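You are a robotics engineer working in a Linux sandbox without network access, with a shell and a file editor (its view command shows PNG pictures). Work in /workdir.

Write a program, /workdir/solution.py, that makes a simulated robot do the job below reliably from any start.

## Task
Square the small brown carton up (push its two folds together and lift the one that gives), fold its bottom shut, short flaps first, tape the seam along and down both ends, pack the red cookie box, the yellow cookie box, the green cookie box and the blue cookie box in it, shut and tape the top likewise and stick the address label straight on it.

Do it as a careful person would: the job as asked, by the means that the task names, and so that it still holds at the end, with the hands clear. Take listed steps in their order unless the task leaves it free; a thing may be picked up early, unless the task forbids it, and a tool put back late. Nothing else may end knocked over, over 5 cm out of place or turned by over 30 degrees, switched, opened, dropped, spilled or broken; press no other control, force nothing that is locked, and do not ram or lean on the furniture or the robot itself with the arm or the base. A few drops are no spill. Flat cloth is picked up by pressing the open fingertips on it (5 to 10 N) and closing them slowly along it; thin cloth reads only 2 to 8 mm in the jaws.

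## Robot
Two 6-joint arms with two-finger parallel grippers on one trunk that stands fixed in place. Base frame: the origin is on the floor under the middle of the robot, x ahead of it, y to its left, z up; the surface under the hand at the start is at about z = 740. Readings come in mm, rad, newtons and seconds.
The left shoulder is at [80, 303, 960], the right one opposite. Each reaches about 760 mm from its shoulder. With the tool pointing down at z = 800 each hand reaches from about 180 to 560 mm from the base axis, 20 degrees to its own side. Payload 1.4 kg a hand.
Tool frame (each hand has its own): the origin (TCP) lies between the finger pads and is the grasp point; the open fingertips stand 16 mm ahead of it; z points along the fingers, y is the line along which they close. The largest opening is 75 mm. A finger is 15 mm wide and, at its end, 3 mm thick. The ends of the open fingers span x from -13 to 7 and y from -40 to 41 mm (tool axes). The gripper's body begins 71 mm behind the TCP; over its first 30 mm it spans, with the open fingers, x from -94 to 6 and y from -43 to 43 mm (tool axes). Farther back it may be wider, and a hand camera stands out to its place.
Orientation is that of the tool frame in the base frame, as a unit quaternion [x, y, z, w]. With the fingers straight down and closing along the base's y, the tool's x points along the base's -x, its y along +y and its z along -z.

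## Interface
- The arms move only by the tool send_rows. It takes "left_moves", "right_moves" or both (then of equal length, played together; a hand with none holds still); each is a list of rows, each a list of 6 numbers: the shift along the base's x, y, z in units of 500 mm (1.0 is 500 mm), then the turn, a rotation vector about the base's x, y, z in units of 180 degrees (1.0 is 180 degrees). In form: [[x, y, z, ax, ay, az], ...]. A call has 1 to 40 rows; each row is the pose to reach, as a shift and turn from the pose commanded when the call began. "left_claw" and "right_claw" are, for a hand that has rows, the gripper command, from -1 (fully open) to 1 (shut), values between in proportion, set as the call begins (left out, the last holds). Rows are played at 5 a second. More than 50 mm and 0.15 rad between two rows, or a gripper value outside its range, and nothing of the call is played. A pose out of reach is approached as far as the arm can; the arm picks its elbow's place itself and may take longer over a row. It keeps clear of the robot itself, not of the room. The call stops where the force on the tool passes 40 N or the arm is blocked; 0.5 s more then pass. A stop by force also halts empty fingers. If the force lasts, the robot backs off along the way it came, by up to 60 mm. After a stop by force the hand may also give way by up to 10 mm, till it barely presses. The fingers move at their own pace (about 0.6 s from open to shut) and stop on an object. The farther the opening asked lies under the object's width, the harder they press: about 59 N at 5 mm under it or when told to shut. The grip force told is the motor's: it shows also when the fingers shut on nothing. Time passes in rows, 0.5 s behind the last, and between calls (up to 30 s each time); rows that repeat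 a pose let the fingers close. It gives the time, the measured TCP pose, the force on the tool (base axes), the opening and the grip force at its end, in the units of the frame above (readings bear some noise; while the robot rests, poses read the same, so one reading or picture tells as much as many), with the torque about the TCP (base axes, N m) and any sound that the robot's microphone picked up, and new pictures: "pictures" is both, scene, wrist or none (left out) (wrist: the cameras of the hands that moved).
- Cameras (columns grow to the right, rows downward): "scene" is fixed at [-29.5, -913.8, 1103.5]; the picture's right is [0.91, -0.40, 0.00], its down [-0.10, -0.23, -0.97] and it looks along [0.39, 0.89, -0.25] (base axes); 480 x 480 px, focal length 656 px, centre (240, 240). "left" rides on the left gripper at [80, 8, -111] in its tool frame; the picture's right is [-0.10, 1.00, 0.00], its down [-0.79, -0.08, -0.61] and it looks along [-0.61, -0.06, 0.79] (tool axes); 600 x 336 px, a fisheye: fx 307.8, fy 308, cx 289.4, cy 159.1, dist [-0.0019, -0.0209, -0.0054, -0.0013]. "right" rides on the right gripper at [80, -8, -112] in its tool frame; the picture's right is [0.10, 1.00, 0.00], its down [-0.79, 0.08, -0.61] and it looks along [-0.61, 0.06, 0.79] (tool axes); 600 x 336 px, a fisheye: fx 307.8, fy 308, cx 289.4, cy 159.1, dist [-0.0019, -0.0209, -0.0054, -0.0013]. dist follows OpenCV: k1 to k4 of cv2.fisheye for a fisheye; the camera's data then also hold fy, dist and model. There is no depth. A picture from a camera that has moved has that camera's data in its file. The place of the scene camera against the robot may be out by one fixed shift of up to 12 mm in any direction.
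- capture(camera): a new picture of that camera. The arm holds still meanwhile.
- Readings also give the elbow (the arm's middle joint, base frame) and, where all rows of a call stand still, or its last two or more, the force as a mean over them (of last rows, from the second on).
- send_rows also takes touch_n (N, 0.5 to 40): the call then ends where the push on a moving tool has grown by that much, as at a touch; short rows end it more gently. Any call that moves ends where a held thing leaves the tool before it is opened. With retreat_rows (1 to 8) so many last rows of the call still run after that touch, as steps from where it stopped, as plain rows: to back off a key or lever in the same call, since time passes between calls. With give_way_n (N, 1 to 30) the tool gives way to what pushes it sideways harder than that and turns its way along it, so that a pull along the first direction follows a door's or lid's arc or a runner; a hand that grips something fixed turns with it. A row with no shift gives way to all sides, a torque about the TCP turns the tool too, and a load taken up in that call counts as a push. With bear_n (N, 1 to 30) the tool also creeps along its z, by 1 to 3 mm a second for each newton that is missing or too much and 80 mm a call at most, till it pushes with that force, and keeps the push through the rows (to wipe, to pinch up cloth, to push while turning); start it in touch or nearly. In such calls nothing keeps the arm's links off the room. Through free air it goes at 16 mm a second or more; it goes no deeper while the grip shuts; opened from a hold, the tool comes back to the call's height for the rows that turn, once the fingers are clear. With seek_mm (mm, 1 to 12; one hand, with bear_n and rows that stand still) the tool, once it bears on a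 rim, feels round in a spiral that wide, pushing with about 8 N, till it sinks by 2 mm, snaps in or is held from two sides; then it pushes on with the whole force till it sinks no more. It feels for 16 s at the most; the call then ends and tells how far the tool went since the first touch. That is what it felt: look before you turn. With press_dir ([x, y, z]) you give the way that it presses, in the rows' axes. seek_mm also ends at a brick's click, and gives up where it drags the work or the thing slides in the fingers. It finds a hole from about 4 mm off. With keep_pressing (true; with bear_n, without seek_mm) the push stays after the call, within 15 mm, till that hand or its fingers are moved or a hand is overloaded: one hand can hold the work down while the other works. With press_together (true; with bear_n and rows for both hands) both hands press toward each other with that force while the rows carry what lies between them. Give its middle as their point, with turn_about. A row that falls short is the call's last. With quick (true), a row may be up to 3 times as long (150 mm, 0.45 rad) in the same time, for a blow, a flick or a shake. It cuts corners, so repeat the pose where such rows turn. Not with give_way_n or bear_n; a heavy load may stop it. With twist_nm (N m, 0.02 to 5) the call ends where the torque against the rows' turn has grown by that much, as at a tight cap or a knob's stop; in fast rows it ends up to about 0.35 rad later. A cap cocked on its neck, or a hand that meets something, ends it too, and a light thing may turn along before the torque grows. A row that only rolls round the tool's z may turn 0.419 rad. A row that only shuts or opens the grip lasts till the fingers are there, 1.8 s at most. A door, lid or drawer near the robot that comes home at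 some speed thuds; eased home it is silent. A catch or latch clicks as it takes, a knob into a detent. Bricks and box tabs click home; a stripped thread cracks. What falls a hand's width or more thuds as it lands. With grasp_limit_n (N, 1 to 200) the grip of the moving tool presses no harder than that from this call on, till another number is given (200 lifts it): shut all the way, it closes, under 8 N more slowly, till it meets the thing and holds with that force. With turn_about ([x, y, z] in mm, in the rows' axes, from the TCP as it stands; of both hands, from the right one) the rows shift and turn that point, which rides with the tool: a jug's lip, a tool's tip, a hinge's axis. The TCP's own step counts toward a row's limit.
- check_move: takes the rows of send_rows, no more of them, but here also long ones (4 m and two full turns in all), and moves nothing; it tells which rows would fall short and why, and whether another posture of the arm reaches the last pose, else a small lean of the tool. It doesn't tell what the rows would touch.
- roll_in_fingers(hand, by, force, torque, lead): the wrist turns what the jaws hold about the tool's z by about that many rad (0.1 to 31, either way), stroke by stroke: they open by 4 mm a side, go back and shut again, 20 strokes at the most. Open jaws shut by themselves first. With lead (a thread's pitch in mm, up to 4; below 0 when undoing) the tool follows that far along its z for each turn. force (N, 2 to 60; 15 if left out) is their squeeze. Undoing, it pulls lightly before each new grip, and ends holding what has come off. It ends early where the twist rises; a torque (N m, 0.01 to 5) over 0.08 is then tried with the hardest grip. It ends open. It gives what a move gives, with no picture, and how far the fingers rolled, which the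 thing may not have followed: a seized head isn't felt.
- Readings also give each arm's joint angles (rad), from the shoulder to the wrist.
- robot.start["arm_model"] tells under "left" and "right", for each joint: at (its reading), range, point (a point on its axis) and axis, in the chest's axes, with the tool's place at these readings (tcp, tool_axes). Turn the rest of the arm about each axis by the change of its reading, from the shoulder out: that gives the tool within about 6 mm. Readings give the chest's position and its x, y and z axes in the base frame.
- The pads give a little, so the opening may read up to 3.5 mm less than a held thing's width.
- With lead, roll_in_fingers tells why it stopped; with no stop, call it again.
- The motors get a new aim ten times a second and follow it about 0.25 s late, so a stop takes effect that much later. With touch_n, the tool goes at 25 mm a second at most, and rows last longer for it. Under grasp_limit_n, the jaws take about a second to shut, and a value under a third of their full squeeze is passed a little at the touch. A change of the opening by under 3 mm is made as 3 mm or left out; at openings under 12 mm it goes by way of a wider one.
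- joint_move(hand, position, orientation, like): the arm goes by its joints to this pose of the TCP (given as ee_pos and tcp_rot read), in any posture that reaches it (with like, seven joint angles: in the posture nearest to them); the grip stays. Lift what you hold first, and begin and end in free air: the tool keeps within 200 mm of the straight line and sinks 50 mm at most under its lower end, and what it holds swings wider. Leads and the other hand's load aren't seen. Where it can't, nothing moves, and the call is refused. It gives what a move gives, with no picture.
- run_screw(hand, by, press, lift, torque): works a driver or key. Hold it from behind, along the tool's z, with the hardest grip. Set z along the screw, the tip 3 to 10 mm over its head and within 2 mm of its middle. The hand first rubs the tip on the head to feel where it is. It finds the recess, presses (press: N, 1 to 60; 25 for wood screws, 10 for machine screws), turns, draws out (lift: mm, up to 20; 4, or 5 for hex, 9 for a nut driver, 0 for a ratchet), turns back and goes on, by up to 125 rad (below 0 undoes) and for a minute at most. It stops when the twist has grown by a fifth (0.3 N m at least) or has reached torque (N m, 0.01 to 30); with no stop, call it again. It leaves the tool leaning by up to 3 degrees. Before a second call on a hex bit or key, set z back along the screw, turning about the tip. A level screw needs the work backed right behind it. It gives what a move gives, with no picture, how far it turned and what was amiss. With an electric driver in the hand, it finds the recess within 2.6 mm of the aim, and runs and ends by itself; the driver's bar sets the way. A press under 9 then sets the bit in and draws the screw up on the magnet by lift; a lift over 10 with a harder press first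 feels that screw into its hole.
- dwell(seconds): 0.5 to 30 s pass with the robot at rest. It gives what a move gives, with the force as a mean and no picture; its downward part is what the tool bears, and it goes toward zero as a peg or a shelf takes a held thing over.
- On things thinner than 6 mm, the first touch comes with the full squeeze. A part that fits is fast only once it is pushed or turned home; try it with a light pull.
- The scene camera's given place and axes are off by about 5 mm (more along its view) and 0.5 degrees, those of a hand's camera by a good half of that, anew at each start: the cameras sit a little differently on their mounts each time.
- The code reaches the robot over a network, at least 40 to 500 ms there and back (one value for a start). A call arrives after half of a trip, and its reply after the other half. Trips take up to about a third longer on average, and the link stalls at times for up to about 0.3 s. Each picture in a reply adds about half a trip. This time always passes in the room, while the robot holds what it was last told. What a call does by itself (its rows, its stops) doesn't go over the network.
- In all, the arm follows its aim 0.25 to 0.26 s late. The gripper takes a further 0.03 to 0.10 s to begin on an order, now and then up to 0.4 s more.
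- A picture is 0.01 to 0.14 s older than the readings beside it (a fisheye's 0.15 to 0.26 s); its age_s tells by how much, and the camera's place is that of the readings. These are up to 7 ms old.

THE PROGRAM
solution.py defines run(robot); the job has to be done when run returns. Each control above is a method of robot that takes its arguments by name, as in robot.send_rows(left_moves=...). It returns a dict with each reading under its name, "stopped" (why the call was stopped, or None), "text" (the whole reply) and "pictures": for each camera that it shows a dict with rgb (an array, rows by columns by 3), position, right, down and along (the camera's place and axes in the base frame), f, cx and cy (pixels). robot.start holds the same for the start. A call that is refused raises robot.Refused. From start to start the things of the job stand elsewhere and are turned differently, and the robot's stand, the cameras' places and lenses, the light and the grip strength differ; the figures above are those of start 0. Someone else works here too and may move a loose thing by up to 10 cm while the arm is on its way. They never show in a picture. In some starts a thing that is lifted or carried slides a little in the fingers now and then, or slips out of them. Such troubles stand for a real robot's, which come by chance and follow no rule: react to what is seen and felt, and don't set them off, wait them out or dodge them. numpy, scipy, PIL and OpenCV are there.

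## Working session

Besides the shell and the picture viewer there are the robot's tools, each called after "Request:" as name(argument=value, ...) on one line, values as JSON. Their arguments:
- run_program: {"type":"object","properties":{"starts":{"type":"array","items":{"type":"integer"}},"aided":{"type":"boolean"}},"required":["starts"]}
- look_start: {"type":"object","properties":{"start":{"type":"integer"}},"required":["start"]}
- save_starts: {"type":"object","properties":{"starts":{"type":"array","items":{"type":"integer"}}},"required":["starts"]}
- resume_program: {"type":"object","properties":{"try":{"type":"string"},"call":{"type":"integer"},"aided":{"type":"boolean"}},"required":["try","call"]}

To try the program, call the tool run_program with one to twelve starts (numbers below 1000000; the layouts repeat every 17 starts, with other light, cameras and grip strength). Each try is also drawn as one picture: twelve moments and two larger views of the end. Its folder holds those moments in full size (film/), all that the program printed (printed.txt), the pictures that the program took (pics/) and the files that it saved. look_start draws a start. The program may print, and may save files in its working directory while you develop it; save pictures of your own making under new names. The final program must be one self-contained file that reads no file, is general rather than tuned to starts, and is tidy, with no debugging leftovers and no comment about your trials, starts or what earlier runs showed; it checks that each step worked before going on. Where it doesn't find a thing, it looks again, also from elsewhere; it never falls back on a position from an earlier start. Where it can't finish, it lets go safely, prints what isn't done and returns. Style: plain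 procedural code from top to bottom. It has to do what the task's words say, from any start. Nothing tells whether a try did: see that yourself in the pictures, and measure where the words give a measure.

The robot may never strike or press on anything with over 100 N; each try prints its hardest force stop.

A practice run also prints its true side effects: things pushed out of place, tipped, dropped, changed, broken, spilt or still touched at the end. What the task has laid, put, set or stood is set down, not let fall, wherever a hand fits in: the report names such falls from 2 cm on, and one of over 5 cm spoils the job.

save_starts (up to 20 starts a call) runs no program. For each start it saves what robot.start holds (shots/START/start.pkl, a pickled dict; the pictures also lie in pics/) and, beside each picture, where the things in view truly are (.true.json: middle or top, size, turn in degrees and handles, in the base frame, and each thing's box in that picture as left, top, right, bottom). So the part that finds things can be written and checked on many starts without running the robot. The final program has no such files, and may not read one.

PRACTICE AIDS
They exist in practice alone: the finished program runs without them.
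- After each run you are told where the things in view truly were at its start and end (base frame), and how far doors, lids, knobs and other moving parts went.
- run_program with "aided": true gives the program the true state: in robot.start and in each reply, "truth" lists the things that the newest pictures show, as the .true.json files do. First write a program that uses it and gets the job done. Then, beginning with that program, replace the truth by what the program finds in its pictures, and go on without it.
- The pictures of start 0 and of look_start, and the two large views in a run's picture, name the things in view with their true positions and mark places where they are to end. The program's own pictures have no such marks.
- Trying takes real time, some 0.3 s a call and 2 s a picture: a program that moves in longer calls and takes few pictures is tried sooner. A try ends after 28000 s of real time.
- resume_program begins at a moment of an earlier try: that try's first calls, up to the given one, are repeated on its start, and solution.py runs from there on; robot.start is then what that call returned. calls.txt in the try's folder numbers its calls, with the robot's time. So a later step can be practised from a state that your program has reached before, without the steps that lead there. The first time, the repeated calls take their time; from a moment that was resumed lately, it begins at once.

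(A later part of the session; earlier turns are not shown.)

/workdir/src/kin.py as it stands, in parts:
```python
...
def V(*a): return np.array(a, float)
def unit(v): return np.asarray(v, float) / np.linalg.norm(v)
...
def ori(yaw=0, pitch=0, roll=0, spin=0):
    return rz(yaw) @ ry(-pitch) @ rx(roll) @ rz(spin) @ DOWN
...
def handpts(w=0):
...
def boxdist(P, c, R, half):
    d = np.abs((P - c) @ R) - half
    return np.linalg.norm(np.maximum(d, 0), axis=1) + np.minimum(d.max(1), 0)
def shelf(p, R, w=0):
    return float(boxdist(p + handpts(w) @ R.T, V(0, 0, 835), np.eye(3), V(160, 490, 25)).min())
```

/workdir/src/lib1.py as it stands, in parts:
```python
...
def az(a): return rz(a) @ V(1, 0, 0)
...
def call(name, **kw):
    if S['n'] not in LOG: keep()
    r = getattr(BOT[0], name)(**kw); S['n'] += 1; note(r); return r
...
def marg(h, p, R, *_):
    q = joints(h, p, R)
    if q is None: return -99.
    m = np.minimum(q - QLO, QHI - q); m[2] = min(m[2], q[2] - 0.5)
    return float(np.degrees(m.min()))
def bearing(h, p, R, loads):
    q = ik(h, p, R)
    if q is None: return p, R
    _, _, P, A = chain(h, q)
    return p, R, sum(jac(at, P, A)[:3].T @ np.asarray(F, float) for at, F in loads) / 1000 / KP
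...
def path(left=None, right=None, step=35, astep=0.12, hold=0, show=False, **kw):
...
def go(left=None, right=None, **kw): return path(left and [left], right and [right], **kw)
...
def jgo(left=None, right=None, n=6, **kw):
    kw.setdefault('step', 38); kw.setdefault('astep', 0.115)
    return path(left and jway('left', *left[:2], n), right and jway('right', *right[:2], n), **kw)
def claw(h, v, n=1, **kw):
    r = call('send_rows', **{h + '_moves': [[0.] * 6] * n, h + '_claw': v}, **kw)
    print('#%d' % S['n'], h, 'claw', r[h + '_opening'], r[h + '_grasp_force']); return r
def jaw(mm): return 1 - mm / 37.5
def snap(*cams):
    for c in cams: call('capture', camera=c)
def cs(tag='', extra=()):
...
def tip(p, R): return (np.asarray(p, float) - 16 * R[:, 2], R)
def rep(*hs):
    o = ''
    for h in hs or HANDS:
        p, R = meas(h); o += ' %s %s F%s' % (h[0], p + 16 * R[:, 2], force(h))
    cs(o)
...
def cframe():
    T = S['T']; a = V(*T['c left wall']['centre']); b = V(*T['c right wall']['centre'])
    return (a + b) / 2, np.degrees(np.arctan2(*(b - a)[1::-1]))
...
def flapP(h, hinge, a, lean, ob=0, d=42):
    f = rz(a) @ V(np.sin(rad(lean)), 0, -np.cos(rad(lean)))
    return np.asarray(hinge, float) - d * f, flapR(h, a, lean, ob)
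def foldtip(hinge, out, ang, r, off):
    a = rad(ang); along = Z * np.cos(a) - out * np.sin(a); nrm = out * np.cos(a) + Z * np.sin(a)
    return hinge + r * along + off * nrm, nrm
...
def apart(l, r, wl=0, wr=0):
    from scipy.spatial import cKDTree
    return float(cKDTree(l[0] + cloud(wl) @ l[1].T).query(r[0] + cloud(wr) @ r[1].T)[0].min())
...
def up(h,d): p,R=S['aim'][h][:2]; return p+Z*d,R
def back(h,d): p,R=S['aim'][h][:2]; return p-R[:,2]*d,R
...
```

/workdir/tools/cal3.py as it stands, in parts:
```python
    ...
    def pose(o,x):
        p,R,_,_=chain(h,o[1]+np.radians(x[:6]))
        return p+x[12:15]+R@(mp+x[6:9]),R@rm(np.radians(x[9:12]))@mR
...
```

```bash
cd /workdir; cat src/kin.py; cat src/lib1.py; cat src/p1.py; cat tools/b.py
```

```text
import numpy as np, cv2, time
from scipy.spatial.transform import Rotation as Rot
np.set_printoptions(precision=1, suppress=True, linewidth=170)
def rz(d): return Rot.from_euler('z', d, degrees=True).as_matrix()
def ry(d): return Rot.from_euler('y', d, degrees=True).as_matrix()
def rx(d): return Rot.from_euler('x', d, degrees=True).as_matrix()
def rv(R): return Rot.from_matrix(R).as_rotvec()
def rm(v): return Rot.from_rotvec(v).as_matrix()
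def V(*a): return np.array(a, float)
def unit(v): return np.asarray(v, float) / np.linalg.norm(v)
DOWN = np.diag([-1., 1, -1])
def ori(yaw=0, pitch=0, roll=0, spin=0):
    return rz(yaw) @ ry(-pitch) @ rx(roll) @ rz(spin) @ DOWN
def axes(z, x):
    z = unit(z); x = unit(np.asarray(x, float) - z * np.dot(x, z))
    return np.c_[x, np.cross(z, x), z]
QLO = V(-2.58309, -1.53589, 0.03491, -1.53589, 0.03491, -2.05949)
QHI = V(3.01942, 2.05949, 3.05433, 1.53589, 3.10669, 2.05949)
def _r(ax, a):
    c, s = np.cos(a), np.sin(a)
    if ax == 0: return np.array([[1, 0, 0], [0, c, -s], [0, s, c]])
    if ax == 1: return np.array([[c, 0, s], [0, 1, 0], [-s, 0, c]])
    return np.array([[c, -s, 0], [s, c, 0], [0, 0, 1]])
def chain(h, q):
    g = 1 if h == 'right' else -1
    ang = (g * q[0], q[1], q[2] - np.pi / 2, q[3], -g * (q[4] - np.pi / 2), g * q[5])
    ax = (2, 1, 1, 1, 2, 0); sg = (g, 1, 1, 1, -g, g)
    link = (V(20, 0, 0), V(0, 0, 264), V(245, 0, 60), V(74, 0, 0), V(35.3, 0, 0), V(131, 0, -44))
    p = V(60, -300 * g, 960); R = np.eye(3); P = []; A = []
    for i in range(6):
        P.append(p); A.append(R[:, ax[i]] * sg[i])
        R = R @ _r(ax[i], ang[i]); p = p + R @ link[i]
    return p, R @ np.array([[0, 0, 1.], [0, 1, 0], [-1, 0, 0]]), np.array(P), np.array(A)
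def jac(p, P, A): return np.r_[np.cross(A, p - P).T, A.T]
def ik(h, p, R):
    g = 1 if h == 'right' else -1
    z = R[:, 2]
    w = np.asarray(p, float) - 166.3 * z - 44 * R[:, 0] - V(60, -300 * g, 960)
    a = np.arctan2(w[1], w[0])
    Rl = _r(2, -a) @ R
    zl = Rl[:, 2]
    yaw = np.arcsin(np.clip(zl[1], -1, 1)); pit = np.arctan2(-zl[2], zl[0])
    r = np.hypot(w[0], w[1]) - 20 - 74 * np.cos(pit); zz = w[2] + 74 * np.sin(pit)
    d = np.hypot(r, zz); L1, L2 = 264., np.hypot(245, 60)
    c = (d * d - L1 * L1 - L2 * L2) / (2 * L1 * L2)
    if abs(c) > 1: return None
    e = np.arccos(c)
    q2 = np.arctan2(r, zz) - np.arctan2(L2 * np.sin(e), L1 + L2 * c)
    q3 = e + np.arctan2(60, 245)
    q4 = pit - (q2 + q3 - np.pi / 2)
    q4 = (q4 + np.pi) % (2 * np.pi) - np.pi
    M = (_r(1, pit) @ _r(2, yaw)).T @ Rl
    roll = np.arctan2(M[2, 1], M[1, 1])
    return V(g * a, q2, q3, q4, np.pi / 2 - g * yaw, g * roll)
def margin(h, p, R):
    q = ik(h, p, R)
    if q is None: return -99.
    m = np.minimum(q - QLO, QHI - q); m[2] = min(m[2], q[2] - 0.5)
    return float(np.degrees(m.min()))
KP = V(80, 80, 80, 10, 10, 10)
def loaded(h, p, R, F, at=16):
    q = ik(h, p, R)
    p0, R0, P, A = chain(h, q)
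    J = jac(p0 + at * R0[:, 2], P, A)
    return chain(h, q + J[:3].T @ np.asarray(F, float) / 1000 / KP)[:2]
def handpts(w=0):
    P = []
    for z, t, xb in ((16, 2.5, -7), (4, 3.5, -15), (-8, 5, -25), (-18, 9, -35), (-36, 17, -55), (-46, 22, -75), (-52, 25, -97), (-65, 25, -97)):
        P += [(x, s * y, z) for s in (1, -1) for y in (w / 2, w / 2 + t) for x in np.linspace(xb, 7, 2 + int(-xb / 16))]
    P += [(x, y, z) for z in (-70, -88) for x in np.linspace(-97, 7, 7) for y in np.linspace(-43, 43, 5)]
    P += [(-44 + 30 * np.cos(a), 30 * np.sin(a), z) for a in np.arange(10) * np.pi / 5 for z in range(-105, -210, -20)]
    P += [(-94, y, -108) for y in (-15, 15)] + [(x, 0, -125) for x in (0, 20, 40, 60)]
    P += [(90 + a, b, -124 + c) for a, c in ((16, 0), (-16, 0), (0, 16), (0, -16)) for b in (-20, 0, 20)]
    return np.array(P, float)
def boxdist(P, c, R, half):
    d = np.abs((P - c) @ R) - half
    return np.linalg.norm(np.maximum(d, 0), axis=1) + np.minimum(d.max(1), 0)
def shelf(p, R, w=0):
    return float(boxdist(p + handpts(w) @ R.T, V(0, 0, 835), np.eye(3), V(160, 490, 25)).min())
import pickle, copy, base64
Z = V(0, 0, 1)
HANDS = ('left', 'right')
LOG = {}; S = {}; BOT = []
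PLAY = np.radians([.25, .6, .55, .4, .45, .35])
CAL0 = {'right': (np.radians([.15, -.5, .8, -5.55, .65, -.3]), V(-20, .5, 3.3)), 'left': (np.radians([-.38, .2, 0, -2.03, -.2, 1.34]), V(-8.6, -.5, .5))}
def rad(d): return np.radians(d)
def az(a): return rz(a) @ V(1, 0, 0)
def run(robot):
    BOT.append(robot)
    if RESUME: S.update(pickle.loads(base64.b64decode(RESUME)))
    else: S.update(T={}, n=0)
    note(robot.start)
    if 'cal' not in S: S['cal'] = CAL0
    if 'cmd' not in S: S['cmd'] = {h: raw(h) for h in HANDS}
    if 'aim' not in S:
        S['aim'] = {h: true(h, *S['cmd'][h]) + (np.zeros(6),) for h in HANDS}; S['play'] = {h: np.zeros(6) for h in HANDS}
    try: main()
    finally:
        keep(); pickle.dump(LOG, open('state.pkl', 'wb')); print('calls', S['n'])
def keep(): LOG[S['n']] = pickle.dumps({k: v for k, v in S.items() if k != 'pics'})
def call(name, **kw):
    if S['n'] not in LOG: keep()
    r = getattr(BOT[0], name)(**kw); S['n'] += 1; note(r); return r
def note(r):
    if 'left_ee_pos' in r: S['last'] = {k: v for k, v in r.items() if k != 'pictures'}
    S.setdefault('pics', {}).update(r.get('pictures') or {})
    if r.get('truth') is not None: S['now'] = {t['name'].replace('small brown carton', 'c').strip(): t for t in r['truth']}; S['T'].update(S['now'])
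def raw(h):
    r = S['last']; return np.array(r[h + '_ee_pos'], float), Rot.from_quat(r[h + '_tcp_rot']).as_matrix()
def true(h, p, R):
    off, base = S['cal'][h]; p, R = chain(h, ik(h, p, R) + off)[:2]; return p + base, R
def meas(h): return true(h, *raw(h))
def force(h): return np.array(S['last'][h + '_ft_force'])
def joints(h, p, R):
    off, base = S['cal'][h]; q = ik(h, np.asarray(p, float) - base, R)
    return None if q is None else q - off
def marg(h, p, R, *_):
    q = joints(h, p, R)
    if q is None: return -99.
    m = np.minimum(q - QLO, QHI - q); m[2] = min(m[2], q[2] - 0.5)
    return float(np.degrees(m.min()))
def bearing(h, p, R, loads):
    q = ik(h, p, R)
    if q is None: return p, R
    _, _, P, A = chain(h, q)
    return p, R, sum(jac(at, P, A)[:3].T @ np.asarray(F, float) for at, F in loads) / 1000 / KP
def full(x): return (np.asarray(x[0], float), x[1], x[2] if len(x) > 2 else np.zeros(6))
def path(left=None, right=None, step=35, astep=0.12, hold=0, show=False, **kw):
    T = {h: [full(x) for x in t] for h, t in (('left', left), ('right', right)) if t is not None}
    rows = {h: [] for h in T}; cur = {h: S['aim'][h] for h in T}
    for k in range(len(next(iter(T.values())))):
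        n = max(max(1, int(np.ceil(np.linalg.norm(T[h][k][0] - cur[h][0]) / step)), int(np.ceil(np.linalg.norm(rv(T[h][k][1] @ cur[h][1].T)) / astep))) for h in T)
        for h in T:
            (p0, R0, t0), (p, R, t) = cur[h], T[h][k]; w = rv(R @ R0.T)
            rows[h] += [(p0 + (p - p0) * s, rm(w * s) @ R0, t0 + (t - t0) * s) for s in np.arange(1, n + 1) / n]
            cur[h] = T[h][k]
    out = {}
    for h in T:
        rows[h] += [rows[h][-1]] * hold
        m = [marg(h, *x) for x in rows[h]]
        if min(m) < 1:
            q = joints(h, *rows[h][int(np.argmin(m))][:2]); print('!! margin', h, round(min(m)), None if q is None else np.degrees(q).round(), 'row', int(np.argmin(m)), 'of', len(m))
            if min(m) < -6: raise RuntimeError('reach')
        q0 = joints(h, *S['aim'][h][:2]) + S['aim'][h][2]; s = S['play'][h]; out[h] = []
        for p, R, t in rows[h]:
            q = joints(h, p, R) + t; s = np.clip(s + (q - q0) / rad(.2), -1, 1); q0 = q
            out[h].append((chain(h, np.clip(q + PLAY * s, QLO + .01, QHI - .01))[:2], s))
        w = [shelf(*x[0], S['last'][h + '_opening']) for x in out[h]]
        if min(w) < 15: print('!! shelf', h, round(min(w)), 'row', int(np.argmin(w)), 'of', len(w))
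    o2 = {h: [] for h in T}; r2 = {h: [] for h in T}; prev = {h: S['cmd'][h] for h in T}
    for i in range(len(next(iter(rows.values())))):
        n = int(np.ceil(max(max(np.linalg.norm(out[h][i][0][0] - prev[h][0]) / 48, np.linalg.norm(rv(out[h][i][0][1] @ prev[h][1].T)) / .145, 1e-6) for h in T)))
        for h in T:
            (p0, R0), (p, R) = prev[h], out[h][i][0]; w = rv(R @ R0.T)
            o2[h] += [((p0 + (p - p0) * s, rm(w * s) @ R0), out[h][i][1]) for s in np.arange(1, n + 1) / n]; r2[h] += [rows[h][i]] * n; prev[h] = (p, R)
    out, rows = o2, r2
    N = len(next(iter(rows.values())))
    for i0 in range(0, N, 40):
        a = {}; i1 = min(N, i0 + 40)
        for h in T:
            p0, R0 = S['cmd'][h]
            a[h + '_moves'] = [list(map(float, np.r_[(p - p0) / 500, rv(R @ R0.T) / np.pi])) for (p, R), _ in out[h][i0:i1]]
        k2 = dict(kw)
        if i1 < N: k2.pop('pictures', None)
        r = call('send_rows', **a, **k2)
        for h in T: S['cmd'][h], S['play'][h] = out[h][i1 - 1]; S['aim'][h] = rows[h][i1 - 1]
        odd = [k + ': ' + str(r[k]) for k in r if not k.startswith(('left_', 'right_', 'chest', 'left joints', 'right joints', 'stop')) and k not in ('t', 'text', 'pictures', 'truth')]
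        bad = r['stopped'] or any('out of reach' in o for o in odd)
        if show or bad or odd:
            for h in T:
                p, R = meas(h)
                print('#%d' % S['n'], h[0], 'at', p, 'err', p - S['aim'][h][0], np.degrees(rv(R @ S['aim'][h][1].T)), 'F', force(h), 'op', r[h + '_opening'])
            if bad or odd: print('   ', r['stopped'] or '', *odd)
        if bad:
            for h in T: S['cmd'][h] = raw(h); S['aim'][h] = full(meas(h)); S['play'][h] = np.zeros(6)
        keep()
        if bad: break
    return r
def go(left=None, right=None, **kw): return path(left and [left], right and [right], **kw)
def seq(L, **k): return path([x['left'] for x in L], [x['right'] for x in L], **k)
def jway(h, p, R, n=8, start=None):
    q0 = ik(h, *(start or S['aim'][h])[:2]); q1 = ik(h, p, R)
    return [chain(h, q0 + (q1 - q0) * t)[:2] for t in np.linspace(0, 1, n + 1)[1:]]
def jgo(left=None, right=None, n=6, **kw):
    kw.setdefault('step', 38); kw.setdefault('astep', 0.115)
    return path(left and jway('left', *left[:2], n), right and jway('right', *right[:2], n), **kw)
def claw(h, v, n=1, **kw):
    r = call('send_rows', **{h + '_moves': [[0.] * 6] * n, h + '_claw': v}, **kw)
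    print('#%d' % S['n'], h, 'claw', r[h + '_opening'], r[h + '_grasp_force']); return r
def jaw(mm): return 1 - mm / 37.5
def snap(*cams):
    for c in cams: call('capture', camera=c)
def cs(tag='', extra=()):
    T = S['now']; o = '#%d %s ' % (S['n'], tag)
    if 'c left wall' in T and 'c right wall' in T: o += 'mid %s ' % ((V(*T['c left wall']['centre']) + V(*T['c right wall']['centre'])) / 2).round()
    if 'c' in T: o += 'y%s t%s ' % (T['c']['yaw'], T['c']['tilt'])
    w = [T[k]['now'] if k != 'c back wall' else 180 - T[k]['now'] for k in ('c left wall', 'c right wall', 'c back wall') if k in T]
    if w: o += 'th=%.1f ' % w[0]
    for k in sorted(T):
        if 'flap' in k and abs(T[k]['now']) > 0.9: o += k.split()[1][0].upper() + k.split()[2][0] + '=%.0f ' % T[k]['now']
    for k in extra:
        if k in T: o += '| %s %s y%s t%s ' % (k[-5:], T[k]['centre'], T[k].get('yaw'), T[k].get('tilt'))
    print(o.replace('.0', ''))
def tip(p, R): return (np.asarray(p, float) - 16 * R[:, 2], R)
def rep(*hs):
    o = ''
    for h in hs or HANDS:
        p, R = meas(h); o += ' %s %s F%s' % (h[0], p + 16 * R[:, 2], force(h))
    cs(o)
def ms(h, L): print(h, [round(marg(h, *x)) for x in L])
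def cframe():
    T = S['T']; a = V(*T['c left wall']['centre']); b = V(*T['c right wall']['centre'])
    return (a + b) / 2, np.degrees(np.arctan2(*(b - a)[1::-1]))
def flapR(h, a, lean, ob=0):
    g = 1 if h == 'right' else -1
    f = V(np.sin(rad(lean)), 0, -np.cos(rad(lean))); nrm = np.cross(f, V(0, 1, 0))
    z = rm(nrm * rad(ob * g)) @ f
    return rz(a) @ axes(z, -g * np.cross(nrm, z))
def flapP(h, hinge, a, lean, ob=0, d=42):
    f = rz(a) @ V(np.sin(rad(lean)), 0, -np.cos(rad(lean)))
    return np.asarray(hinge, float) - d * f, flapR(h, a, lean, ob)
def foldtip(hinge, out, ang, r, off):
    a = rad(ang); along = Z * np.cos(a) - out * np.sin(a); nrm = out * np.cos(a) + Z * np.sin(a)
    return hinge + r * along + off * nrm, nrm
ROL = V(142, -52, 0)
def gunR(m, e):
    e = rad(e); gx = -(m * np.cos(e) + Z * np.sin(e)); gy = -m * np.sin(e) + Z * np.cos(e)
    return np.c_[gx, gy, np.cross(gx, gy)]
def guntool(pr, G, gx, p): return pr + G @ (V(gx, -18, 0) - ROL), G @ ori(0, p)
def gs(tag=''):
    t = S['now'].get('red tape gun'); print('#%d' % S['n'], tag, t and {k: v for k, v in t.items() if k not in ('name', 'box')})
cloud = handpts
def apart(l, r, wl=0, wr=0):
    from scipy.spatial import cKDTree
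    return float(cKDTree(l[0] + cloud(wl) @ l[1].T).query(r[0] + cloud(wr) @ r[1].T)[0].min())
def shortP(h,ang,d,r=55,off=5,F=0,b=50,up=0,roll=0):
    T=S['T']; c,a=cframe(); u=az(a); e=az(a+T['c left wall']['now']); g=1 if h=='left' else -1; out=g*np.cross(Z,e)
    hinge=V(*T['c %s wall'%h]['centre'])+e*(75-d); hinge[2]=912
    t,nn=foldtip(hinge,out,ang,r,off); t=t+Z*up
    return bearing(h,*tip(t,ori(a if g>0 else a+180,b,g*roll)),[(t,-F*nn)])
def up(h,d): p,R=S['aim'][h][:2]; return p+Z*d,R
def back(h,d): p,R=S['aim'][h][:2]; return p-R[:,2]*d,R
def short(h,c,a,d0,d1,hold,top=150,wait=0):
    g=1 if h=='left' else -1; u=az(a); n=az(a+90); o='right' if g>0 else 'left'
    def P(x,r,off=0,M=0,up=0,w=75):
        t,nn=foldtip(c-g*100*u+n*(75-np.interp(x,(45,110),(d0,d1)))-2*Z,-g*u,x,r,off+3); t=t+Z*up
        R=ori(a+90,np.interp(x,(90,150),(15,8)),-g*np.interp(x,(90,150),(25,14))); F=-M/r*nn
        return {h:bearing(h,*tip(t-g*w/2*R[:,1],R),[(t,F)]),o:bearing(o,*hold,[(hold[0],-F*V(1,1,0)-3*Z)])}
    jgo(**{h:P(0,45,off=20,up=60)[h],h+'_claw':-1})
    go(**P(0,45,off=8),hold=1); rep(h)
    for x,r in ((5,47),(20,50),(35,54),(50,56),(70,54),(88,48)):
        go(**P(x,r,M=190),hold=1,step=6); rep(h)
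    for w in (45,15):
        go(**P(92,48,M=190,w=w),**{h+'_claw':jaw(w)},hold=1,step=8); rep(h)
    for x,r in ((110,48),(130,46),(top,45)):
        go(**P(x,r,M=190,w=15),hold=1,step=8); rep(h)
    if wait: call('dwell',seconds=wait)
    seq([P(x,48,w=15) for x in (135,110,85)]+[P(70,45,up=75,w=15)],step=15); rep(h)
def main():
    c=V(321,-6,914); a=-89
    def G(c,a,b,F=0):
        H=c+az(a+90)*76.5+az(a)*76
        p,R=flapP('right',H,a+90,b,50,50); return bearing('right',p,R,[(H,-F*Z)])
    short('left',c,a,100,110,G(c,a,0)[:2],wait=10)
    def D(hh): return tip(c+Z*hh+az(a+90)*-25,ori(a+90,20))
    jgo(left=D(70),left_claw=-1); cs()
    for hh in (15,-2): go(left=D(hh),hold=1,step=10); rep('left')
    for b in (25,55): go(right=G(c,a,b,3),hold=1,step=10); rep('right')
    go(left=D(90)); cs()
    jgo(left=tip(V(330,200,1020),ori(-50,45)),left_claw=1)
    c1=V(380,-50,914); a1=-155
    path(right=[G(c+(c1-c)*s,a+(a1-a)*s,55,0) for s in np.linspace(0,1,8)],hold=1,step=20,astep=.08); cs()
    c,a=cframe(); c[2]=914; n=az(a-90)
    def Q(ang,r=55,off=5,M=0,b=65,up=0):
        t,nn=foldtip(c+75*n+az(a)*-20,n,ang,r,off); t=t+Z*up; F=-M/r*nn
        return dict(left=bearing('left',*tip(t,ori(a+90,b)),[(t,F)]),right=bearing('right',*G(c,a,55)[:2],[(G(c,a,55)[0],-F*V(1,1,0)-3*Z)]))
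    print([round(apart(Q(x)['left'],Q(x)['right'])) for x in (0,30,60,90)])
    jgo(left=Q(0,55,45,up=20)['left']); go(**Q(0,55,15),hold=1); rep('left')
    for x in (10,25,40,65,80,88):
        go(**Q(x,r=np.interp(x,(40,90),(55,45)),M=250),hold=1,step=8); rep('left')
    snap('scene')
import sys,pickle,base64,glob
res='None'
if len(sys.argv)>2:
    d=glob.glob(f'/workdir/runs/{int(sys.argv[2]):03d}_*')[0]
    L=pickle.load(open(d+'/state.pkl','rb'))
    n=int(sys.argv[3]) if len(sys.argv)>3 else max(L)
    res=repr(base64.b64encode(L[n]).decode()); print(d,n)
open('/workdir/solution.py','w').write(f'RESUME = {res}\n'+''.join(open('/workdir/src/'+f).read() for f in ['kin.py','lib1.py',sys.argv[1]]))
```

View /workdir/start0/pics/000_scene.png

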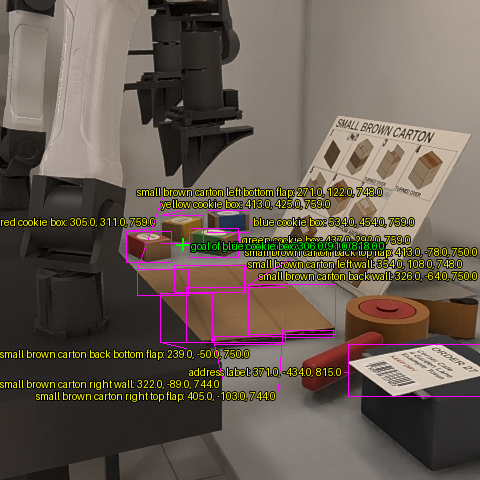

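```bash
cd /workdir; cat shots/0/pics/*scene.true.json 2>/dev/null || ls shots/0 shots/0/*; cat tools/v.py; ls runs/059_start0 runs/059_start0/pics runs/059_start0/film; cat runs/059_start0/printed.txt
```

```text
{"time_s": 0.0, "things": [{"name": "small brown carton", "centre": [350.0, 84.0, 741.0], "size": [200.0, 100.0, 3.0], "yaw": -99.0, "tilt": 0, "foot_top_z": [740.0, 743.0]}, {"name": "red cookie box", "centre": [305.0, 311.0, 759.0], "size": [84.0, 54.0, 38.0], "yaw": -77.0, "tilt": 0, "foot_top_z": [740.0, 778.0], "box": [126, 231, 171, 262]}, {"name": "small brown carton inside", "top": [306.0, 91.0, 818.0], "size": [188.0, 138.0], "yaw": -99.0}, {"name": "yellow cookie box", "centre": [413.0, 425.0, 759.0], "size": [84.0, 54.0, 38.0], "yaw": -144.0, "tilt": 0, "foot_top_z": [740.0, 778.0], "box": [161, 215, 203, 243]}, {"name": "green cookie box", "centre": [437.0, 292.0, 759.0], "size": [84.0, 54.0, 38.0], "yaw": -54.0, "tilt": 0, "foot_top_z": [740.0, 778.0], "box": [189, 228, 238, 257]}, {"name": "blue cookie box", "centre": [534.0, 454.0, 759.0], "size": [84.0, 54.0, 38.0], "yaw": 179.0, "tilt": 0, "foot_top_z": [740.0, 778.0], "box": [207, 210, 249, 232]}, {"name": "address label", "centre": [371.0, -434.0, 815.0], "size": [76.0, 114.0, 0.0], "yaw": -90.0, "tilt": 0, "foot_top_z": [814.0, 816.0], "box": [348, 344, 480, 396]}, {"name": "small brown carton back bottom flap", "centre": [239.0, -50.0, 750.0], "handles": [[205.0, -77.0, 750.0]], "moves": "turns", "axis": [-0.16, -0.99, 0.0], "pivot": [277.0, -56.0, 750.0], "now": 0.0, "shut_open": [90.0, 0.0], "box": [160, 293, 212, 342]}, {"name": "small brown carton back wall", "centre": [326.0, -64.0, 750.0], "moves": "turns", "axis": [-0.99, 0.16, 0.0], "pivot": [310.0, -163.0, 748.0], "now": 178.0, "shut_open":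 [90.0, 0.0], "box": [186, 287, 285, 342]}, {"name": "small brown carton right wall", "centre": [322.0, -89.0, 744.0], "moves": "turns", "axis": [-0.99, 0.16, 0.0], "pivot": [334.0, -15.0, 743.0], "now": 2.0, "shut_open": [90.0, 0.0], "box": [214, 336, 282, 344]}, {"name": "small brown carton front bottom flap", "centre": [263.0, 98.0, 741.0], "handles": [[239.0, 134.0, 741.0]], "moves": "turns", "axis": [0.16, 0.99, 0.0], "pivot": [301.0, 92.0, 741.0], "now": 0.0, "shut_open": [90.0, 0.0]}, {"name": "small brown carton left bottom flap", "centre": [271.0, 122.0, 748.0], "handles": [[237.0, 103.0, 748.0]], "moves": "turns", "axis": [-0.16, -0.99, 0.03], "pivot": [308.0, 116.0, 748.0], "now": 0.0, "shut_open": [90.0, 0.0], "box": [137, 269, 188, 295]}, {"name": "small brown carton left wall", "centre": [354.0, 108.0, 748.0], "moves": "turns", "axis": [-0.99, 0.16, 0.0], "pivot": [342.0, 34.0, 749.0], "now": 2.0, "shut_open": [90.0, 0.0], "box": [174, 265, 244, 292]}, {"name": "small brown carton back top flap", "centre": [413.0, -78.0, 750.0], "handles": [[442.0, -83.0, 750.0]], "moves": "turns", "axis": [0.16, 0.99, 0.0], "pivot": [375.0, -72.0, 750.0], "now": 0.0, "shut_open": [90.0, 0.0], "box": [248, 284, 335, 334]}, {"name": "small brown carton right top flap", "centre": [405.0, -103.0, 744.0], "handles": [[435.0, -107.0, 744.0]], "moves": "turns", "axis": [-0.16, -0.99, 0.03], "pivot": [368.0, -97.0, 744.0], "now": -0.0, "shut_open": [90.0, 0.0], "box": [282, 330, 333, 337]}, {"name": "small brown carton front top flap", "centre": [437.0, 70.0, 741.0], "handles": [[466.0, 65.0, 741.0]], "moves": "turns", "axis": [-0.16, -0.99, 0.0], "pivot": [399.0, 76.0, 741.0], "now": 0.0, "shut_open": [90.0, 0.0]}]}import sys,glob,os
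from PIL import Image,ImageDraw
import numpy as np
# v.py [-t TRY] [-c cols] [-s scale] [-g gamma] items: index into the run's pics (after 000), or fNN for film frames; none = all pics
a=sys.argv[1:]; o={'-t':None,'-c':'3','-s':'1','-g':'0.8'}
while a and a[0] in o: o[a[0]]=a[1]; a=a[2:]
d=sorted(glob.glob('/workdir/runs/'+('*' if o['-t'] is None else o['-t']+'*')))[-1]
P=[f for f in sorted(glob.glob(d+'/pics/*.png')) if '/000_' not in f]; F=sorted(glob.glob(d+'/film/*.png'))
fs=[F[int(x[1:])] if x[0]=='f' else glob.glob(d+'/pics/'+x+'*.png')[0] if '_' in x else P[int(x)] for x in a] or P
s=float(o['-s']); ims=[]
for f in fs:
    i=Image.open(f).convert('RGB'); i=i.resize((int(i.width*s),int(i.height*s)),Image.LANCZOS)
    i=Image.fromarray((255*(np.asarray(i)/255.)**float(o['-g'])).astype(np.uint8)); ImageDraw.Draw(i).text((3,3),os.path.basename(f),fill=(0,255,0)); ims.append(i)
c=int(o['-c']); rows=[ims[i:i+c] for i in range(0,len(ims),c)]
A=Image.new('RGB',(max(sum(i.width for i in r) for r in rows),sum(max(i.height for i in r) for r in rows))); y=0
for r in rows:
    x=0
    for i in r: A.paste(i,(x,y)); x+=i.width
    y+=max(i.height for i in r)
A.save('/workdir/view/a.png'); print(d,[os.path.basename(f)[:-4] for f in P][:60],A.size)
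runs/059_start0:
calls.txt
film
film.png
pics
printed.txt
solution.py
state.pkl

runs/059_start0/film:
00_65s.png
01_70s.png
02_81s.png
03_89s.png
04_94s.png
05_100s.png
06_111s.png
07_126s.png
08_133s.png
09_142s.png
10_158s.png
11_158s.png

runs/059_start0/pics:
116_scene.json
116_scene.png
#56  l [290.9  70.7 970.5] F[-0.3  0.6 -0.7] mid [321.  -2. 865.] y-89 t90 th=87.5 Rb=80 
#57  l [289.4  50.8 974.8] F[-2.1  4.2 -2.5] mid [320.  -6. 866.] y-89 t90 th=92.5 Lb=9 Rb=80 
#58  l [289.3  46.1 972.4] F[-0.9  5.3 -0.5] mid [321.  -6. 866.] y-88 t90 th=92.6 Bt=2 Lb=13 Rb=80 
#59  l [289.6  37.1 969.5] F[-0.8  5.5  1.8] mid [320.  -8. 866.] y-88 t90 th=92.6 Bt=2 Fb=-1 Lb=23 Rb=80 
#60  l [290.2  25.3 962.3] F[0.3 4.3 3.2] mid [320.  -8. 866.] y-88 t90 th=92.6 Bt=2 Fb=-1 Lb=40 Rb=80 
#61  l [290.2  16.4 952.1] F[0.2 3.7 7.5] mid [320.  -8. 865.] y-88 t90 th=92.5 Fb=-1 Ft=1 Lb=57 Rb=80 
#62  l [290.5  10.5 932.6] F[ 1.4 -0.4  4.5] mid [320.  -8. 865.] y-88 t90 th=92.3 Fb=-1 Ft=1 Lb=85 Rb=80 
#63  l [287.3  23.6 920. ] F[ 1.3 -1.1  3.3] mid [320.  -4. 865.] y-88 t90 th=89 Fb=-1 Ft=1 Lb=93 Rb=80 
#64  l [285.4  35.9 913.8] F[ 1.3 -2.3  2.6] mid [320.  -0. 865.] y-88 t90 th=87.4 Fb=-1 Ft=1 Lb=93 Rb=80 
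#65  l [284.9  40.9 897.3] F[-0.2 -1.   1.8] mid [320.  -0. 865.] y-89 t90 th=87.4 Fb=-1 Ft=1 Lb=110 Rb=80 
#66  l [284.6  53.  882.4] F[-0.4 -2.   1.2] mid [320.  -0. 865.] y-89 t90 th=87.4 Fb=-1 Ft=1 Lb=129 Rb=80 
#67  l [284.9  67.  872.1] F[-1.5 -1.7  1.1] mid [320.   1. 866.] y-90 t90 th=87.3 Fb=-1 Ft=1 Lb=146 Rb=80 
#69  l [ 290.3   45.7 1005.8] F[-0.8  0.3 -1.6] mid [320.   1. 865.] y-90 t90 th=87.4 Fb=-1 Lb=102 Rb=80 
#70  mid [320.   1. 865.] y-90 t90 th=87.4 Fb=-1 Lb=102 Rb=80 
#71  l [295.   -5.8 926.1] F[ 0.3 -1.2  0.6] mid [320.   1. 865.] y-90 t90 th=87.4 Fb=-1 Ft=1 Lb=102 Rb=80 
#72  l [296.   -7.1 913.8] F[-0.2 -0.1  1.5] mid [320.   0. 865.] y-90 t90 th=87.4 Fb=-1 Ft=1 Lb=90 Rb=90 
#73  r [380.6 -69.3 949.3] F[ 0.3 -0.4  4.5] mid [320.   0. 865.] y-90 t90 th=87.4 Bb=24 Fb=-1 Ft=1 Lb=90 Rb=90 
#74  r [367.5 -70.6 937.1] F[ 0.2 -1.9  7.2] mid [323.  -0. 866.] y-90 t90 th=88 Bb=54 Fb=-8 Lb=92 Rb=92 
#75  mid [323.  -0. 866.] y-90 t90 th=88 Bb=54 Bt=1 Fb=-8 Lb=89 Rb=89 
#77  mid [386. -48. 867.] y-155 t89 th=88.5 Bb=53 Bt=1 Fb=-8 Lb=89 Rb=88 
[72, 64, 48, 35]
#79  l [365.2  43.6 965.8] F[0.2 0.3 0.7] mid [388. -42. 865.] y-154 t90 th=89.3 Bb=54 Bt=1 Fb=-9 Lb=89 Rb=88 
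#80  l [370.2  33.  950.4] F[-4.2  7.  -2.2] mid [394. -48. 868.] y-156 t90 th=89.7 Bb=54 Fb=-8 Lb=89 Rb=88 
#81  l [370.7  26.1 935.6] F[-3.6  6.2 -2.2] mid [397. -52. 868.] y-157 t90 th=89.8 Bb=54 Fb=-8 Lb=89 Rb=88 
#82  l [368.7  20.4 917. ] F[-3.5  5.4 -0.8] mid [398. -54. 869.] y-158 t90 th=89.8 Bb=54 Fb=-8 Ft=-1 Lb=89 Rb=88 
#83  l [378.3  10.  908.4] F[-3.5  7.7  4.9] mid [401. -66. 868.] y-159 t89 th=89.1 Bb=56 Fb=-10 Ft=-10 Lb=89 Rb=88 
#84  l [382.6   4.2 905.1] F[-2.3  6.7  7.1] mid [402. -73. 865.] y-160 t89 th=88 Bb=57 Fb=-12 Ft=-13 Lb=89 Rb=89 
#85  l [383.8   2.3 903.9] F[-2.5  6.8  8.6] mid [402. -76. 865.] y-161 t89 th=87.9 Bb=57 Fb=-12 Ft=-15 Lb=89 Rb=89 
calls 86
```

```bash
cd /workdir; python3 tools/v.py -t 059 -c 3 -s 1 f8 f9 f10
```

```text
/workdir/runs/059_start0 ['116_scene'] (1920, 400)
```

View /workdir/view/a.png

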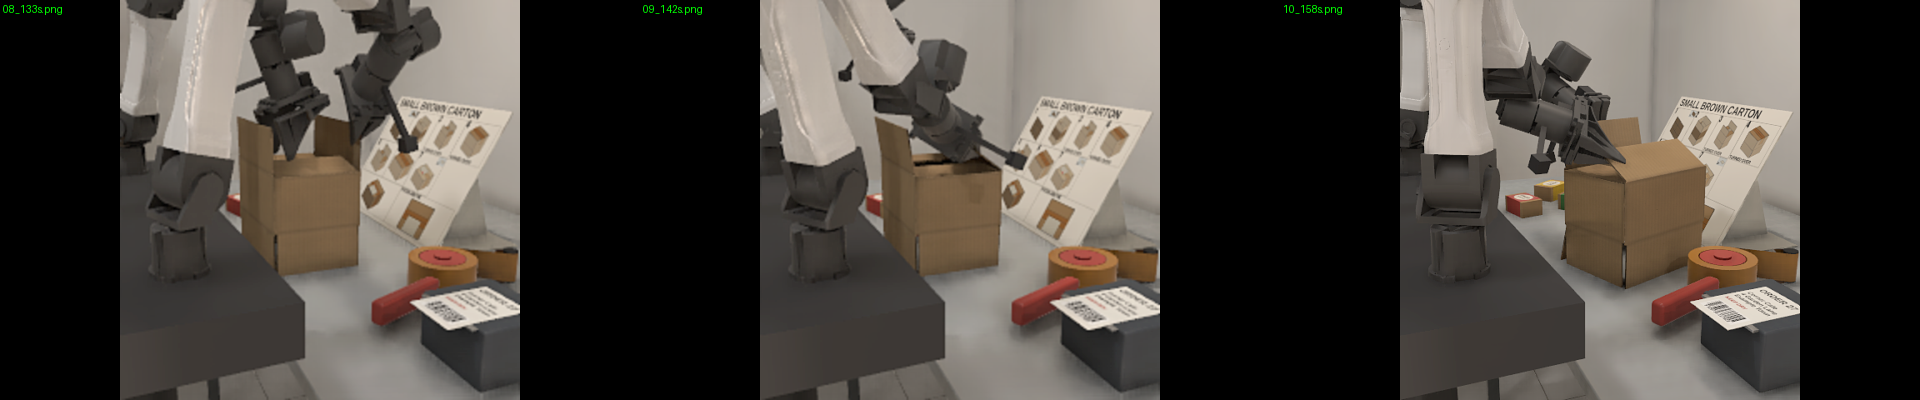

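```bash
cd /workdir; cat tools/e.py; python3 -c "import matplotlib; print(matplotlib.__version__)"; cat >> src/lib1.py <<'EOF'
def panels(c,a,A=0,B=0,L=0,R=0,walls=True):
    u=az(a); n=az(a+90); c=np.asarray(c,float); P={}
    for k,out,half,dist,ang,dz in (('A',-n,100,75,A,0),('B',n,100,75,B,0),('L',-u,72,100,L,-3),('R',u,72,100,R,-3)):
        t,nn=foldtip(c+out*dist+Z*dz,out,ang,37.5,1.5); al=unit(t-(c+out*dist+Z*dz)-1.5*nn)
        P[k]=(t,np.c_[np.cross(al,nn),al,nn],V(half,37.5,1.5))
        if walls: P['w'+k]=(c+out*(dist+1.5)+Z*(dz-50),np.c_[np.cross(Z,out),Z,out],V(half,50,1.5))
    return P
def dense(w=0):
    P=[]
    pr=np.array(((16,2.5,-7),(4,3.5,-15),(-8,5,-25),(-18,9,-35),(-36,17,-55),(-46,22,-75),(-52,25,-97),(-65,25,-97)))[::-1]
    for z in np.arange(16,-66,-4.):
        t,xb=np.interp(z,pr[:,0],pr[:,1]),np.interp(z,pr[:,0],pr[:,2])
        P+=[(x,s*y,z) for s in (1,-1) for y in (w/2,w/2+t) for x in np.linspace(xb,7,2+int(-xb/6))]
    return np.r_[np.array(P),[p for p in handpts(w) if p[2]<-66]]
def gaps(pose,P,w=0,skip=0):
    H=dense(w); H=H[H[:,2]<=16-skip]; X=pose[0]+H@pose[1].T
    return {k:round(float(boxdist(X,*b).min())) for k,b in P.items()}
EOF
cat > /tmp/t.py <<'EOF'
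exec(open('/workdir/tools/e.py').read())
for (c,a) in ((V(321,-6,914),-89),(V(386,-48,914),-155)):
  for ob,e,d in ((50,76,50),(60,85,50),(65,92,55),(70,92,60),(80,95,60)):
    o=''
    for b in (0,55,70):
        H=c+az(a+90)*76.5+az(a)*e
        p=flapP('right',H,a+90,b,ob,d)
        o+=' | b%d m%d sh%d A:%s R%d'%(b,marg('right',*p),shelf(*p),[gaps(p,panels(c,a,A,b,90,90),3)['A'] for A in (0,30,60,90)],gaps(p,panels(c,a,0,b,90,90),3)['R'])
    print(a,ob,e,d,o)
EOF
python3 /tmp/t.py
```

```text
RESUME=None
exec(open('/workdir/src/kin.py').read()); exec(open('/workdir/src/lib1.py').read())
S['cal']=CAL0
-89 50 76 50  | b0 m34 sh243 A:[114, 83, 75, 79] R34 | b55 m21 sh138 A:[-1, -1, -1, 24] R16 | b70 m10 sh92 A:[-1, -1, -1, 1] R4
-89 60 85 50  | b0 m29 sh233 A:[117, 87, 75, 80] R36 | b55 m19 sh138 A:[0, 1, 1, 27] R17 | b70 m10 sh94 A:[-1, -1, -1, 9] R9
-89 65 92 55  | b0 m24 sh231 A:[121, 92, 78, 82] R42 | b55 m19 sh138 A:[1, 2, 5, 31] R21 | b70 m10 sh93 A:[0, 2, -1, 13] R11
-89 70 92 60  | b0 m19 sh228 A:[123, 94, 79, 85] R48 | b55 m19 sh138 A:[8, 8, 6, 32] R24 | b70 m11 sh93 A:[9, 8, -1, 15] R13
-89 80 95 60  | b0 m8 sh223 A:[125, 96, 78, 86] R50 | b55 m14 sh138 A:[29, 23, 9, 33] R26 | b70 m15 sh97 A:[28, 23, 5, 16] R13
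-155 50 76 50  | b0 m40 sh107 A:[114, 83, 75, 79] R34 | b55 m29 sh68 A:[-1, -1, -1, 24] R16 | b70 m18 sh55 A:[-1, -1, -1, 1] R4
-155 60 85 50  | b0 m28 sh79 A:[117, 87, 75, 80] R36 | b55 m26 sh54 A:[0, 1, 1, 27] R17 | b70 m24 sh48 A:[-1, -1, -1, 9] R9
-155 65 92 55  | b0 m23 sh69 A:[121, 92, 78, 82] R42 | b55 m20 sh50 A:[1, 2, 5, 31] R21 | b70 m19 sh46 A:[0, 2, -1, 13] R11
-155 70 92 60  | b0 m19 sh63 A:[123, 94, 79, 85] R48 | b55 m16 sh49 A:[8, 8, 6, 32] R24 | b70 m15 sh45 A:[9, 8, -1, 15] R13
-155 80 95 60  | b0 m9 sh47 A:[125, 96, 78, 86] R50 | b55 m7 sh46 A:[29, 23, 9, 33] R26 | b70 m3 sh46 A:[28, 23, 5, 16] R13Traceback (most recent call last):
  File "<string>", line 1, in <module>
    import matplotlib; print(matplotlib.__version__)
    ^^^^^^^^^^^^^^^^^
ModuleNotFoundError: No module named 'matplotlib'
```

```bash
cd /workdir
cat > src/p1.py <<'EOF'
def main():
    c=V(320,0,914); a=-90
    def G(c,a,b,F=0,ob=75,e=94,d=58):
        H=c+az(a+90)*76.5+az(a)*e
        p,R=flapP('right',H,a+90,b,ob,d); return bearing('right',p,R,[(H,-F*Z)])
    claw('right',jaw(24)); go(right=G(c,a,0),hold=1); claw('right',1,n=3); rep('right')
    for b in (25,55): go(right=G(c,a,b,2),hold=1,step=10); rep('right')
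    go(left=up('left',95)); cs()
    jgo(left=tip(V(330,200,1020),ori(0,25)))
    c1=V(385,-50,914); a1=-155
    path(right=[G(c+(c1-c)*s,a+(a1-a)*s,55,0) for s in np.linspace(0,1,8)],hold=1,step=20,astep=.08); cs()
    c,a=cframe(); c[2]=914; n=az(a-90); u=az(a); hold=G(c,a,55)[:2]
    def P(x,r,off=0,M=0,up=0,w=75,roll=25):
        t,nn=foldtip(c+75*n-u*20+Z,n,x,r,off+3); t=t+Z*up
        R=ori(a+180,10,-roll); F=-M/r*nn
        return dict(left=bearing('left',*tip(t-w/2*R[:,1],R),[(t,F)]),right=bearing('right',*hold,[(hold[0],-F*V(1,1,0)-2*Z)]))
    print([round(apart(P(x,50)['left'],hold,75,3)) for x in (0,30,60,90)],[round(marg('left',*P(x,50)['left'])) for x in (0,30,60,90)])
    jgo(left=P(0,45,off=20,up=60)['left'],left_claw=-1); go(**P(0,45,off=8),hold=1); rep('left')
    for x,r in ((5,47),(20,50),(35,54),(50,56),(70,54),(90,48)):
        go(**P(x,r,M=250),hold=1,step=6); rep('left')
    snap('scene')
    claw('right',jaw(12)); go(right=back('right',50)); rep('left')
    for roll,r in ((15,44),(7,40),(0,38)):
        L=P(90,r,M=250,roll=roll)['left']; t=L[0]+16*L[1][:,2]
        go(left=bearing('left',*L[:2],[(t,-Z*np.interp(roll,(0,25),(13,5)))]),hold=1,step=6); rep('left')
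    call('dwell',seconds=20); cs(); snap('scene')
    go(left=up('left',80),step=10,hold=2); rep('left'); snap('scene')
EOF
python3 tools/b.py p1.py 59 72
```

```text
/workdir/runs/059_start0 72
```

Request:
resume_program(try="059_start0", call=72, aided=true)

```text
start 0: the program crashed; ended at 166 s after 21 calls; force stops 0; side effects: post carton left bottom is still touched; post carton back bottom is still touched; post carton front bottom is still touched; picture: runs/060_start0/film.png
truly, at the start (base frame, mm): small brown carton middle [350.0, 84.0, 741.0], turned -99.0 degrees; red cookie box middle [305.0, 311.0, 759.0], turned -77.0 degrees; small brown carton inside top [306.0, 91.0, 818.0], turned -99.0 degrees; yellow cookie box middle [413.0, 425.0, 759.0], turned -144.0 degrees; green cookie box middle [437.0, 292.0, 759.0], turned -54.0 degrees; blue cookie box middle [534.0, 454.0, 759.0], turned 179.0 degrees; address label middle [371.0, -434.0, 815.0], turned -90.0 degrees; small brown carton back bottom flap middle [239.0, -50.0, 750.0], turned to 0.0 degrees (shut 90.0, open 0.0); small brown carton back wall middle [326.0, -64.0, 750.0], turned to 178.0 degrees (shut 90.0, open 0.0); small brown carton right wall middle [322.0, -89.0, 744.0], turned to 2.0 degrees (shut 90.0, open 0.0); small brown carton front bottom flap middle [263.0, 98.0, 741.0], turned to 0.0 degrees (shut 90.0, open 0.0); small brown carton left bottom flap middle [271.0, 122.0, 748.0], turned to 0.0 degrees (shut 90.0, open 0.0); small brown carton left wall middle [354.0, 108.0, 748.0], turned to 2.0 degrees (shut 90.0, open 0.0); small brown carton back top flap middle [413.0, -78.0, 750.0], turned to 0.0 degrees (shut 90.0, open 0.0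); small brown carton right top flap middle [405.0, -103.0, 744.0], turned to -0.0 degrees (shut 90.0, open 0.0); small brown carton front top flap middle [437.0, 70.0, 741.0], turned to 0.0 degrees (shut 90.0, open 0.0)
truly, at the end (base frame, mm): small brown carton middle [357.0, -7.0, 865.0], turned -172.0 degrees; red cookie box middle [305.0, 311.0, 759.0], turned -77.0 degrees; small brown carton inside top [367.0, -83.0, 910.0], turned -172.0 degrees; yellow cookie box middle [413.0, 425.0, 759.0], turned -144.0 degrees; green cookie box middle [437.0, 292.0, 759.0], turned -54.0 degrees; blue cookie box middle [534.0, 454.0, 759.0], turned 179.0 degrees; address label middle [371.0, -434.0, 815.0], turned -90.0 degrees; small brown carton front bottom flap middle [358.0, -12.0, 953.0], turned to 8.7 degrees (shut 90.0, open 0.0); small brown carton left bottom flap middle [427.0, -73.0, 913.0], turned to 88.8 degrees (shut 90.0, open 0.0); small brown carton right bottom flap middle [301.0, -93.0, 913.0], turned to 88.7 degrees (shut 90.0, open 0.0); small brown carton right wall middle [263.0, -97.0, 865.0], turned to 87.4 degrees (shut 90.0, open 0.0); small brown carton back bottom flap middle [368.0, -133.0, 943.0], turned to 43.4 degrees (shut 90.0, open 0.0); small brown carton left wall middle [465.0, -70.0, 865.0], turned to 87.4 degrees (shut 90.0, open 0.0); small brown carton back wall middle [371.0, -159.0, 865.0], turned to 92.6 degrees (shut 90.0, open 0.0); small brown carton front top flap middle [357.0, -7.0, 778.0], turned to -0.0 degrees (shut 90.0, open 0.0); small brown carton left top flap middle [465.0, -70.0, 781.0], turned to 0.0 degrees (shut 90.0, open 0.0)
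truly, parts that move: small brown carton back bottom flap turns from 90 (shut) to 0 (open) degrees: 0 at the start, -0.3 to 56.4 on the way, 43.4 at the end; small brown carton back wall turns from 90 (shut) to 0 (open) degrees: 178 at the start, 87.4 to 178 on the way, 92.6 at the end; small brown carton right wall turns from 90 (shut) to 0 (open) degrees: 2 at the start, 2 to 92.6 on the way, 87.4 at the end; small brown carton front bottom flap turns from 90 (shut) to 0 (open) degrees: 0 at the start, -1.1 to 16.5 on the way, 8.7 at the end; small brown carton left bottom flap turns from 90 (shut) to 0 (open) degrees: 0 at the start, 0 to 146.9 on the way, 88.8 at the end; small brown carton left wall turns from 90 (shut) to 0 (open) degrees: 2 at the start, 2 to 92.6 on the way, 87.4 at the end; small brown carton back top flap turns from 90 (shut) to 0 (open) degrees: 0 at the start, -0.7 to 3 on the way, 3 at the end; small brown carton right top flap turns from 90 (shut) to 0 (open) degrees: -0 at the start, -0 to -0 on the way, -0 at the end
 F[ 3.8 -0.8  0.9] mid [320.  -0. 865.] y-91 t90 th=87.4 Bb=24 Fb=-1 Ft=2 Lb=91 Rb=90 
#77  r [353.4 -79.8 943.6] F[ 0.7 -1.6  3.4] mid [321.  -0. 866.] y-91 t90 th=87.5 Bb=54 Fb=-1 Lb=91 Rb=90 
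#78  mid [321.  -0. 866.] y-91 t90 th=87.5 Bb=54 Fb=-1 Lb=89 Rb=89 
#80  mid [380. -51. 866.] y-155 t90 th=92.4 Bb=54 Fb=-1 Lb=89 Rb=86 
[69, 55, 37, 15] [35, 35, 37, 42]
#82  l [373.8   4.5 976.4] F[0.5 0.1 0.8] mid [378. -52. 866.] y-155 t90 th=90.7 Bb=54 Fb=-1 Lb=89 Rb=87 
#83  l [381.8 -13.9 978.9] F[-2.   6.1 -2.3] mid [378. -50. 868.] y-155 t90 th=90.5 Bb=54 Fb=11 Lb=89 Rb=87 
#84  l [385.6 -20.  977. ] F[-1.   4.4  0.7] mid [380. -56. 866.] y-157 t90 th=90.6 Bb=54 Bt=2 Fb=11 Lb=89 Rb=87 
#85  l [389.3 -26.4 975.2] F[-3.   5.7  2.9] mid [381. -62. 866.] y-158 t90 th=90.6 Bb=55 Bt=2 Fb=13 Lb=89 Rb=87 
#86  l [391.7 -32.1 968.5] F[-5.5  7.5  4.8] mid [382. -66. 865.] y-158 t90 th=90.5 Bb=56 Bt=3 Fb=16 Lb=89 Rb=87 
#87  l [389.8 -30.7 939.4] F[-2.7  5.9  4.7] mid [383. -74. 865.] y-160 t90 th=90.7 Bb=56 Fb=7 Ft=-4 Lb=89 Rb=87 
#88  l [388.9 -30.  925.8] F[-1.2  2.6 10. ] mid [383. -74. 865.] y-159 t90 th=90.7 Bb=56 Fb=4 Ft=-4 Lb=89 Rb=87 
#90 right claw 12.4 1.2
#91  l [392.2 -36.2 927.1] F[-1.   1.1  5.6] mid [364. -84. 865.] y-172 t90 th=87.4 Bb=44 Fb=4 Lb=89 Rb=89 
#92  l [393.9 -36.6 920.9] F[-0.5  2.5  7. ] mid [364. -84. 865.] y-172 t90 th=87.4 Bb=44 Fb=4 Lb=89 Rb=89 
#93  l [388.7 -32.3 910.7] F[-1.7  3.3  8.1] mid [364. -84. 865.] y-172 t90 th=87.4 Bb=43 Fb=9 Lb=89 Rb=89 
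!! margin left -9 [44. 62. 20. 96. 99. 67.] row 1 of 3
calls 93
Traceback (most recent call last):
  File "solution.py", line 98, in run
    try: main()
         ~~~~^^
  File "solution.py", line 301, in main
    go(left=bearing('left',*L[:2],[(t,-Z*np.interp(roll,(0,25),(13,5)))]),hold=1,step=6); rep('left')
    ~~^^^^^^^^^^^^^^^^^^^^^^^^^^^^^^^^^^^^^^^^^^^^^^^^^^^^^^^^^^^^^^^^^^^^^^^^^^^^^^^^^^
  File "solution.py", line 180, in go
    def go(left=None, right=None, **kw): return path(left and [left], right and [right], **kw)
                                                ~~~~^^^^^^^^^^^^^^^^^^^^^^^^^^^^^^^^^^^^^^^^^^
  File "solution.py", line 144, in path
    if min(m) < -6: raise RuntimeError('reach')
                    ^^^^^^^^^^^^^^^^^^^^^^^^^^^
RuntimeError: reach
```

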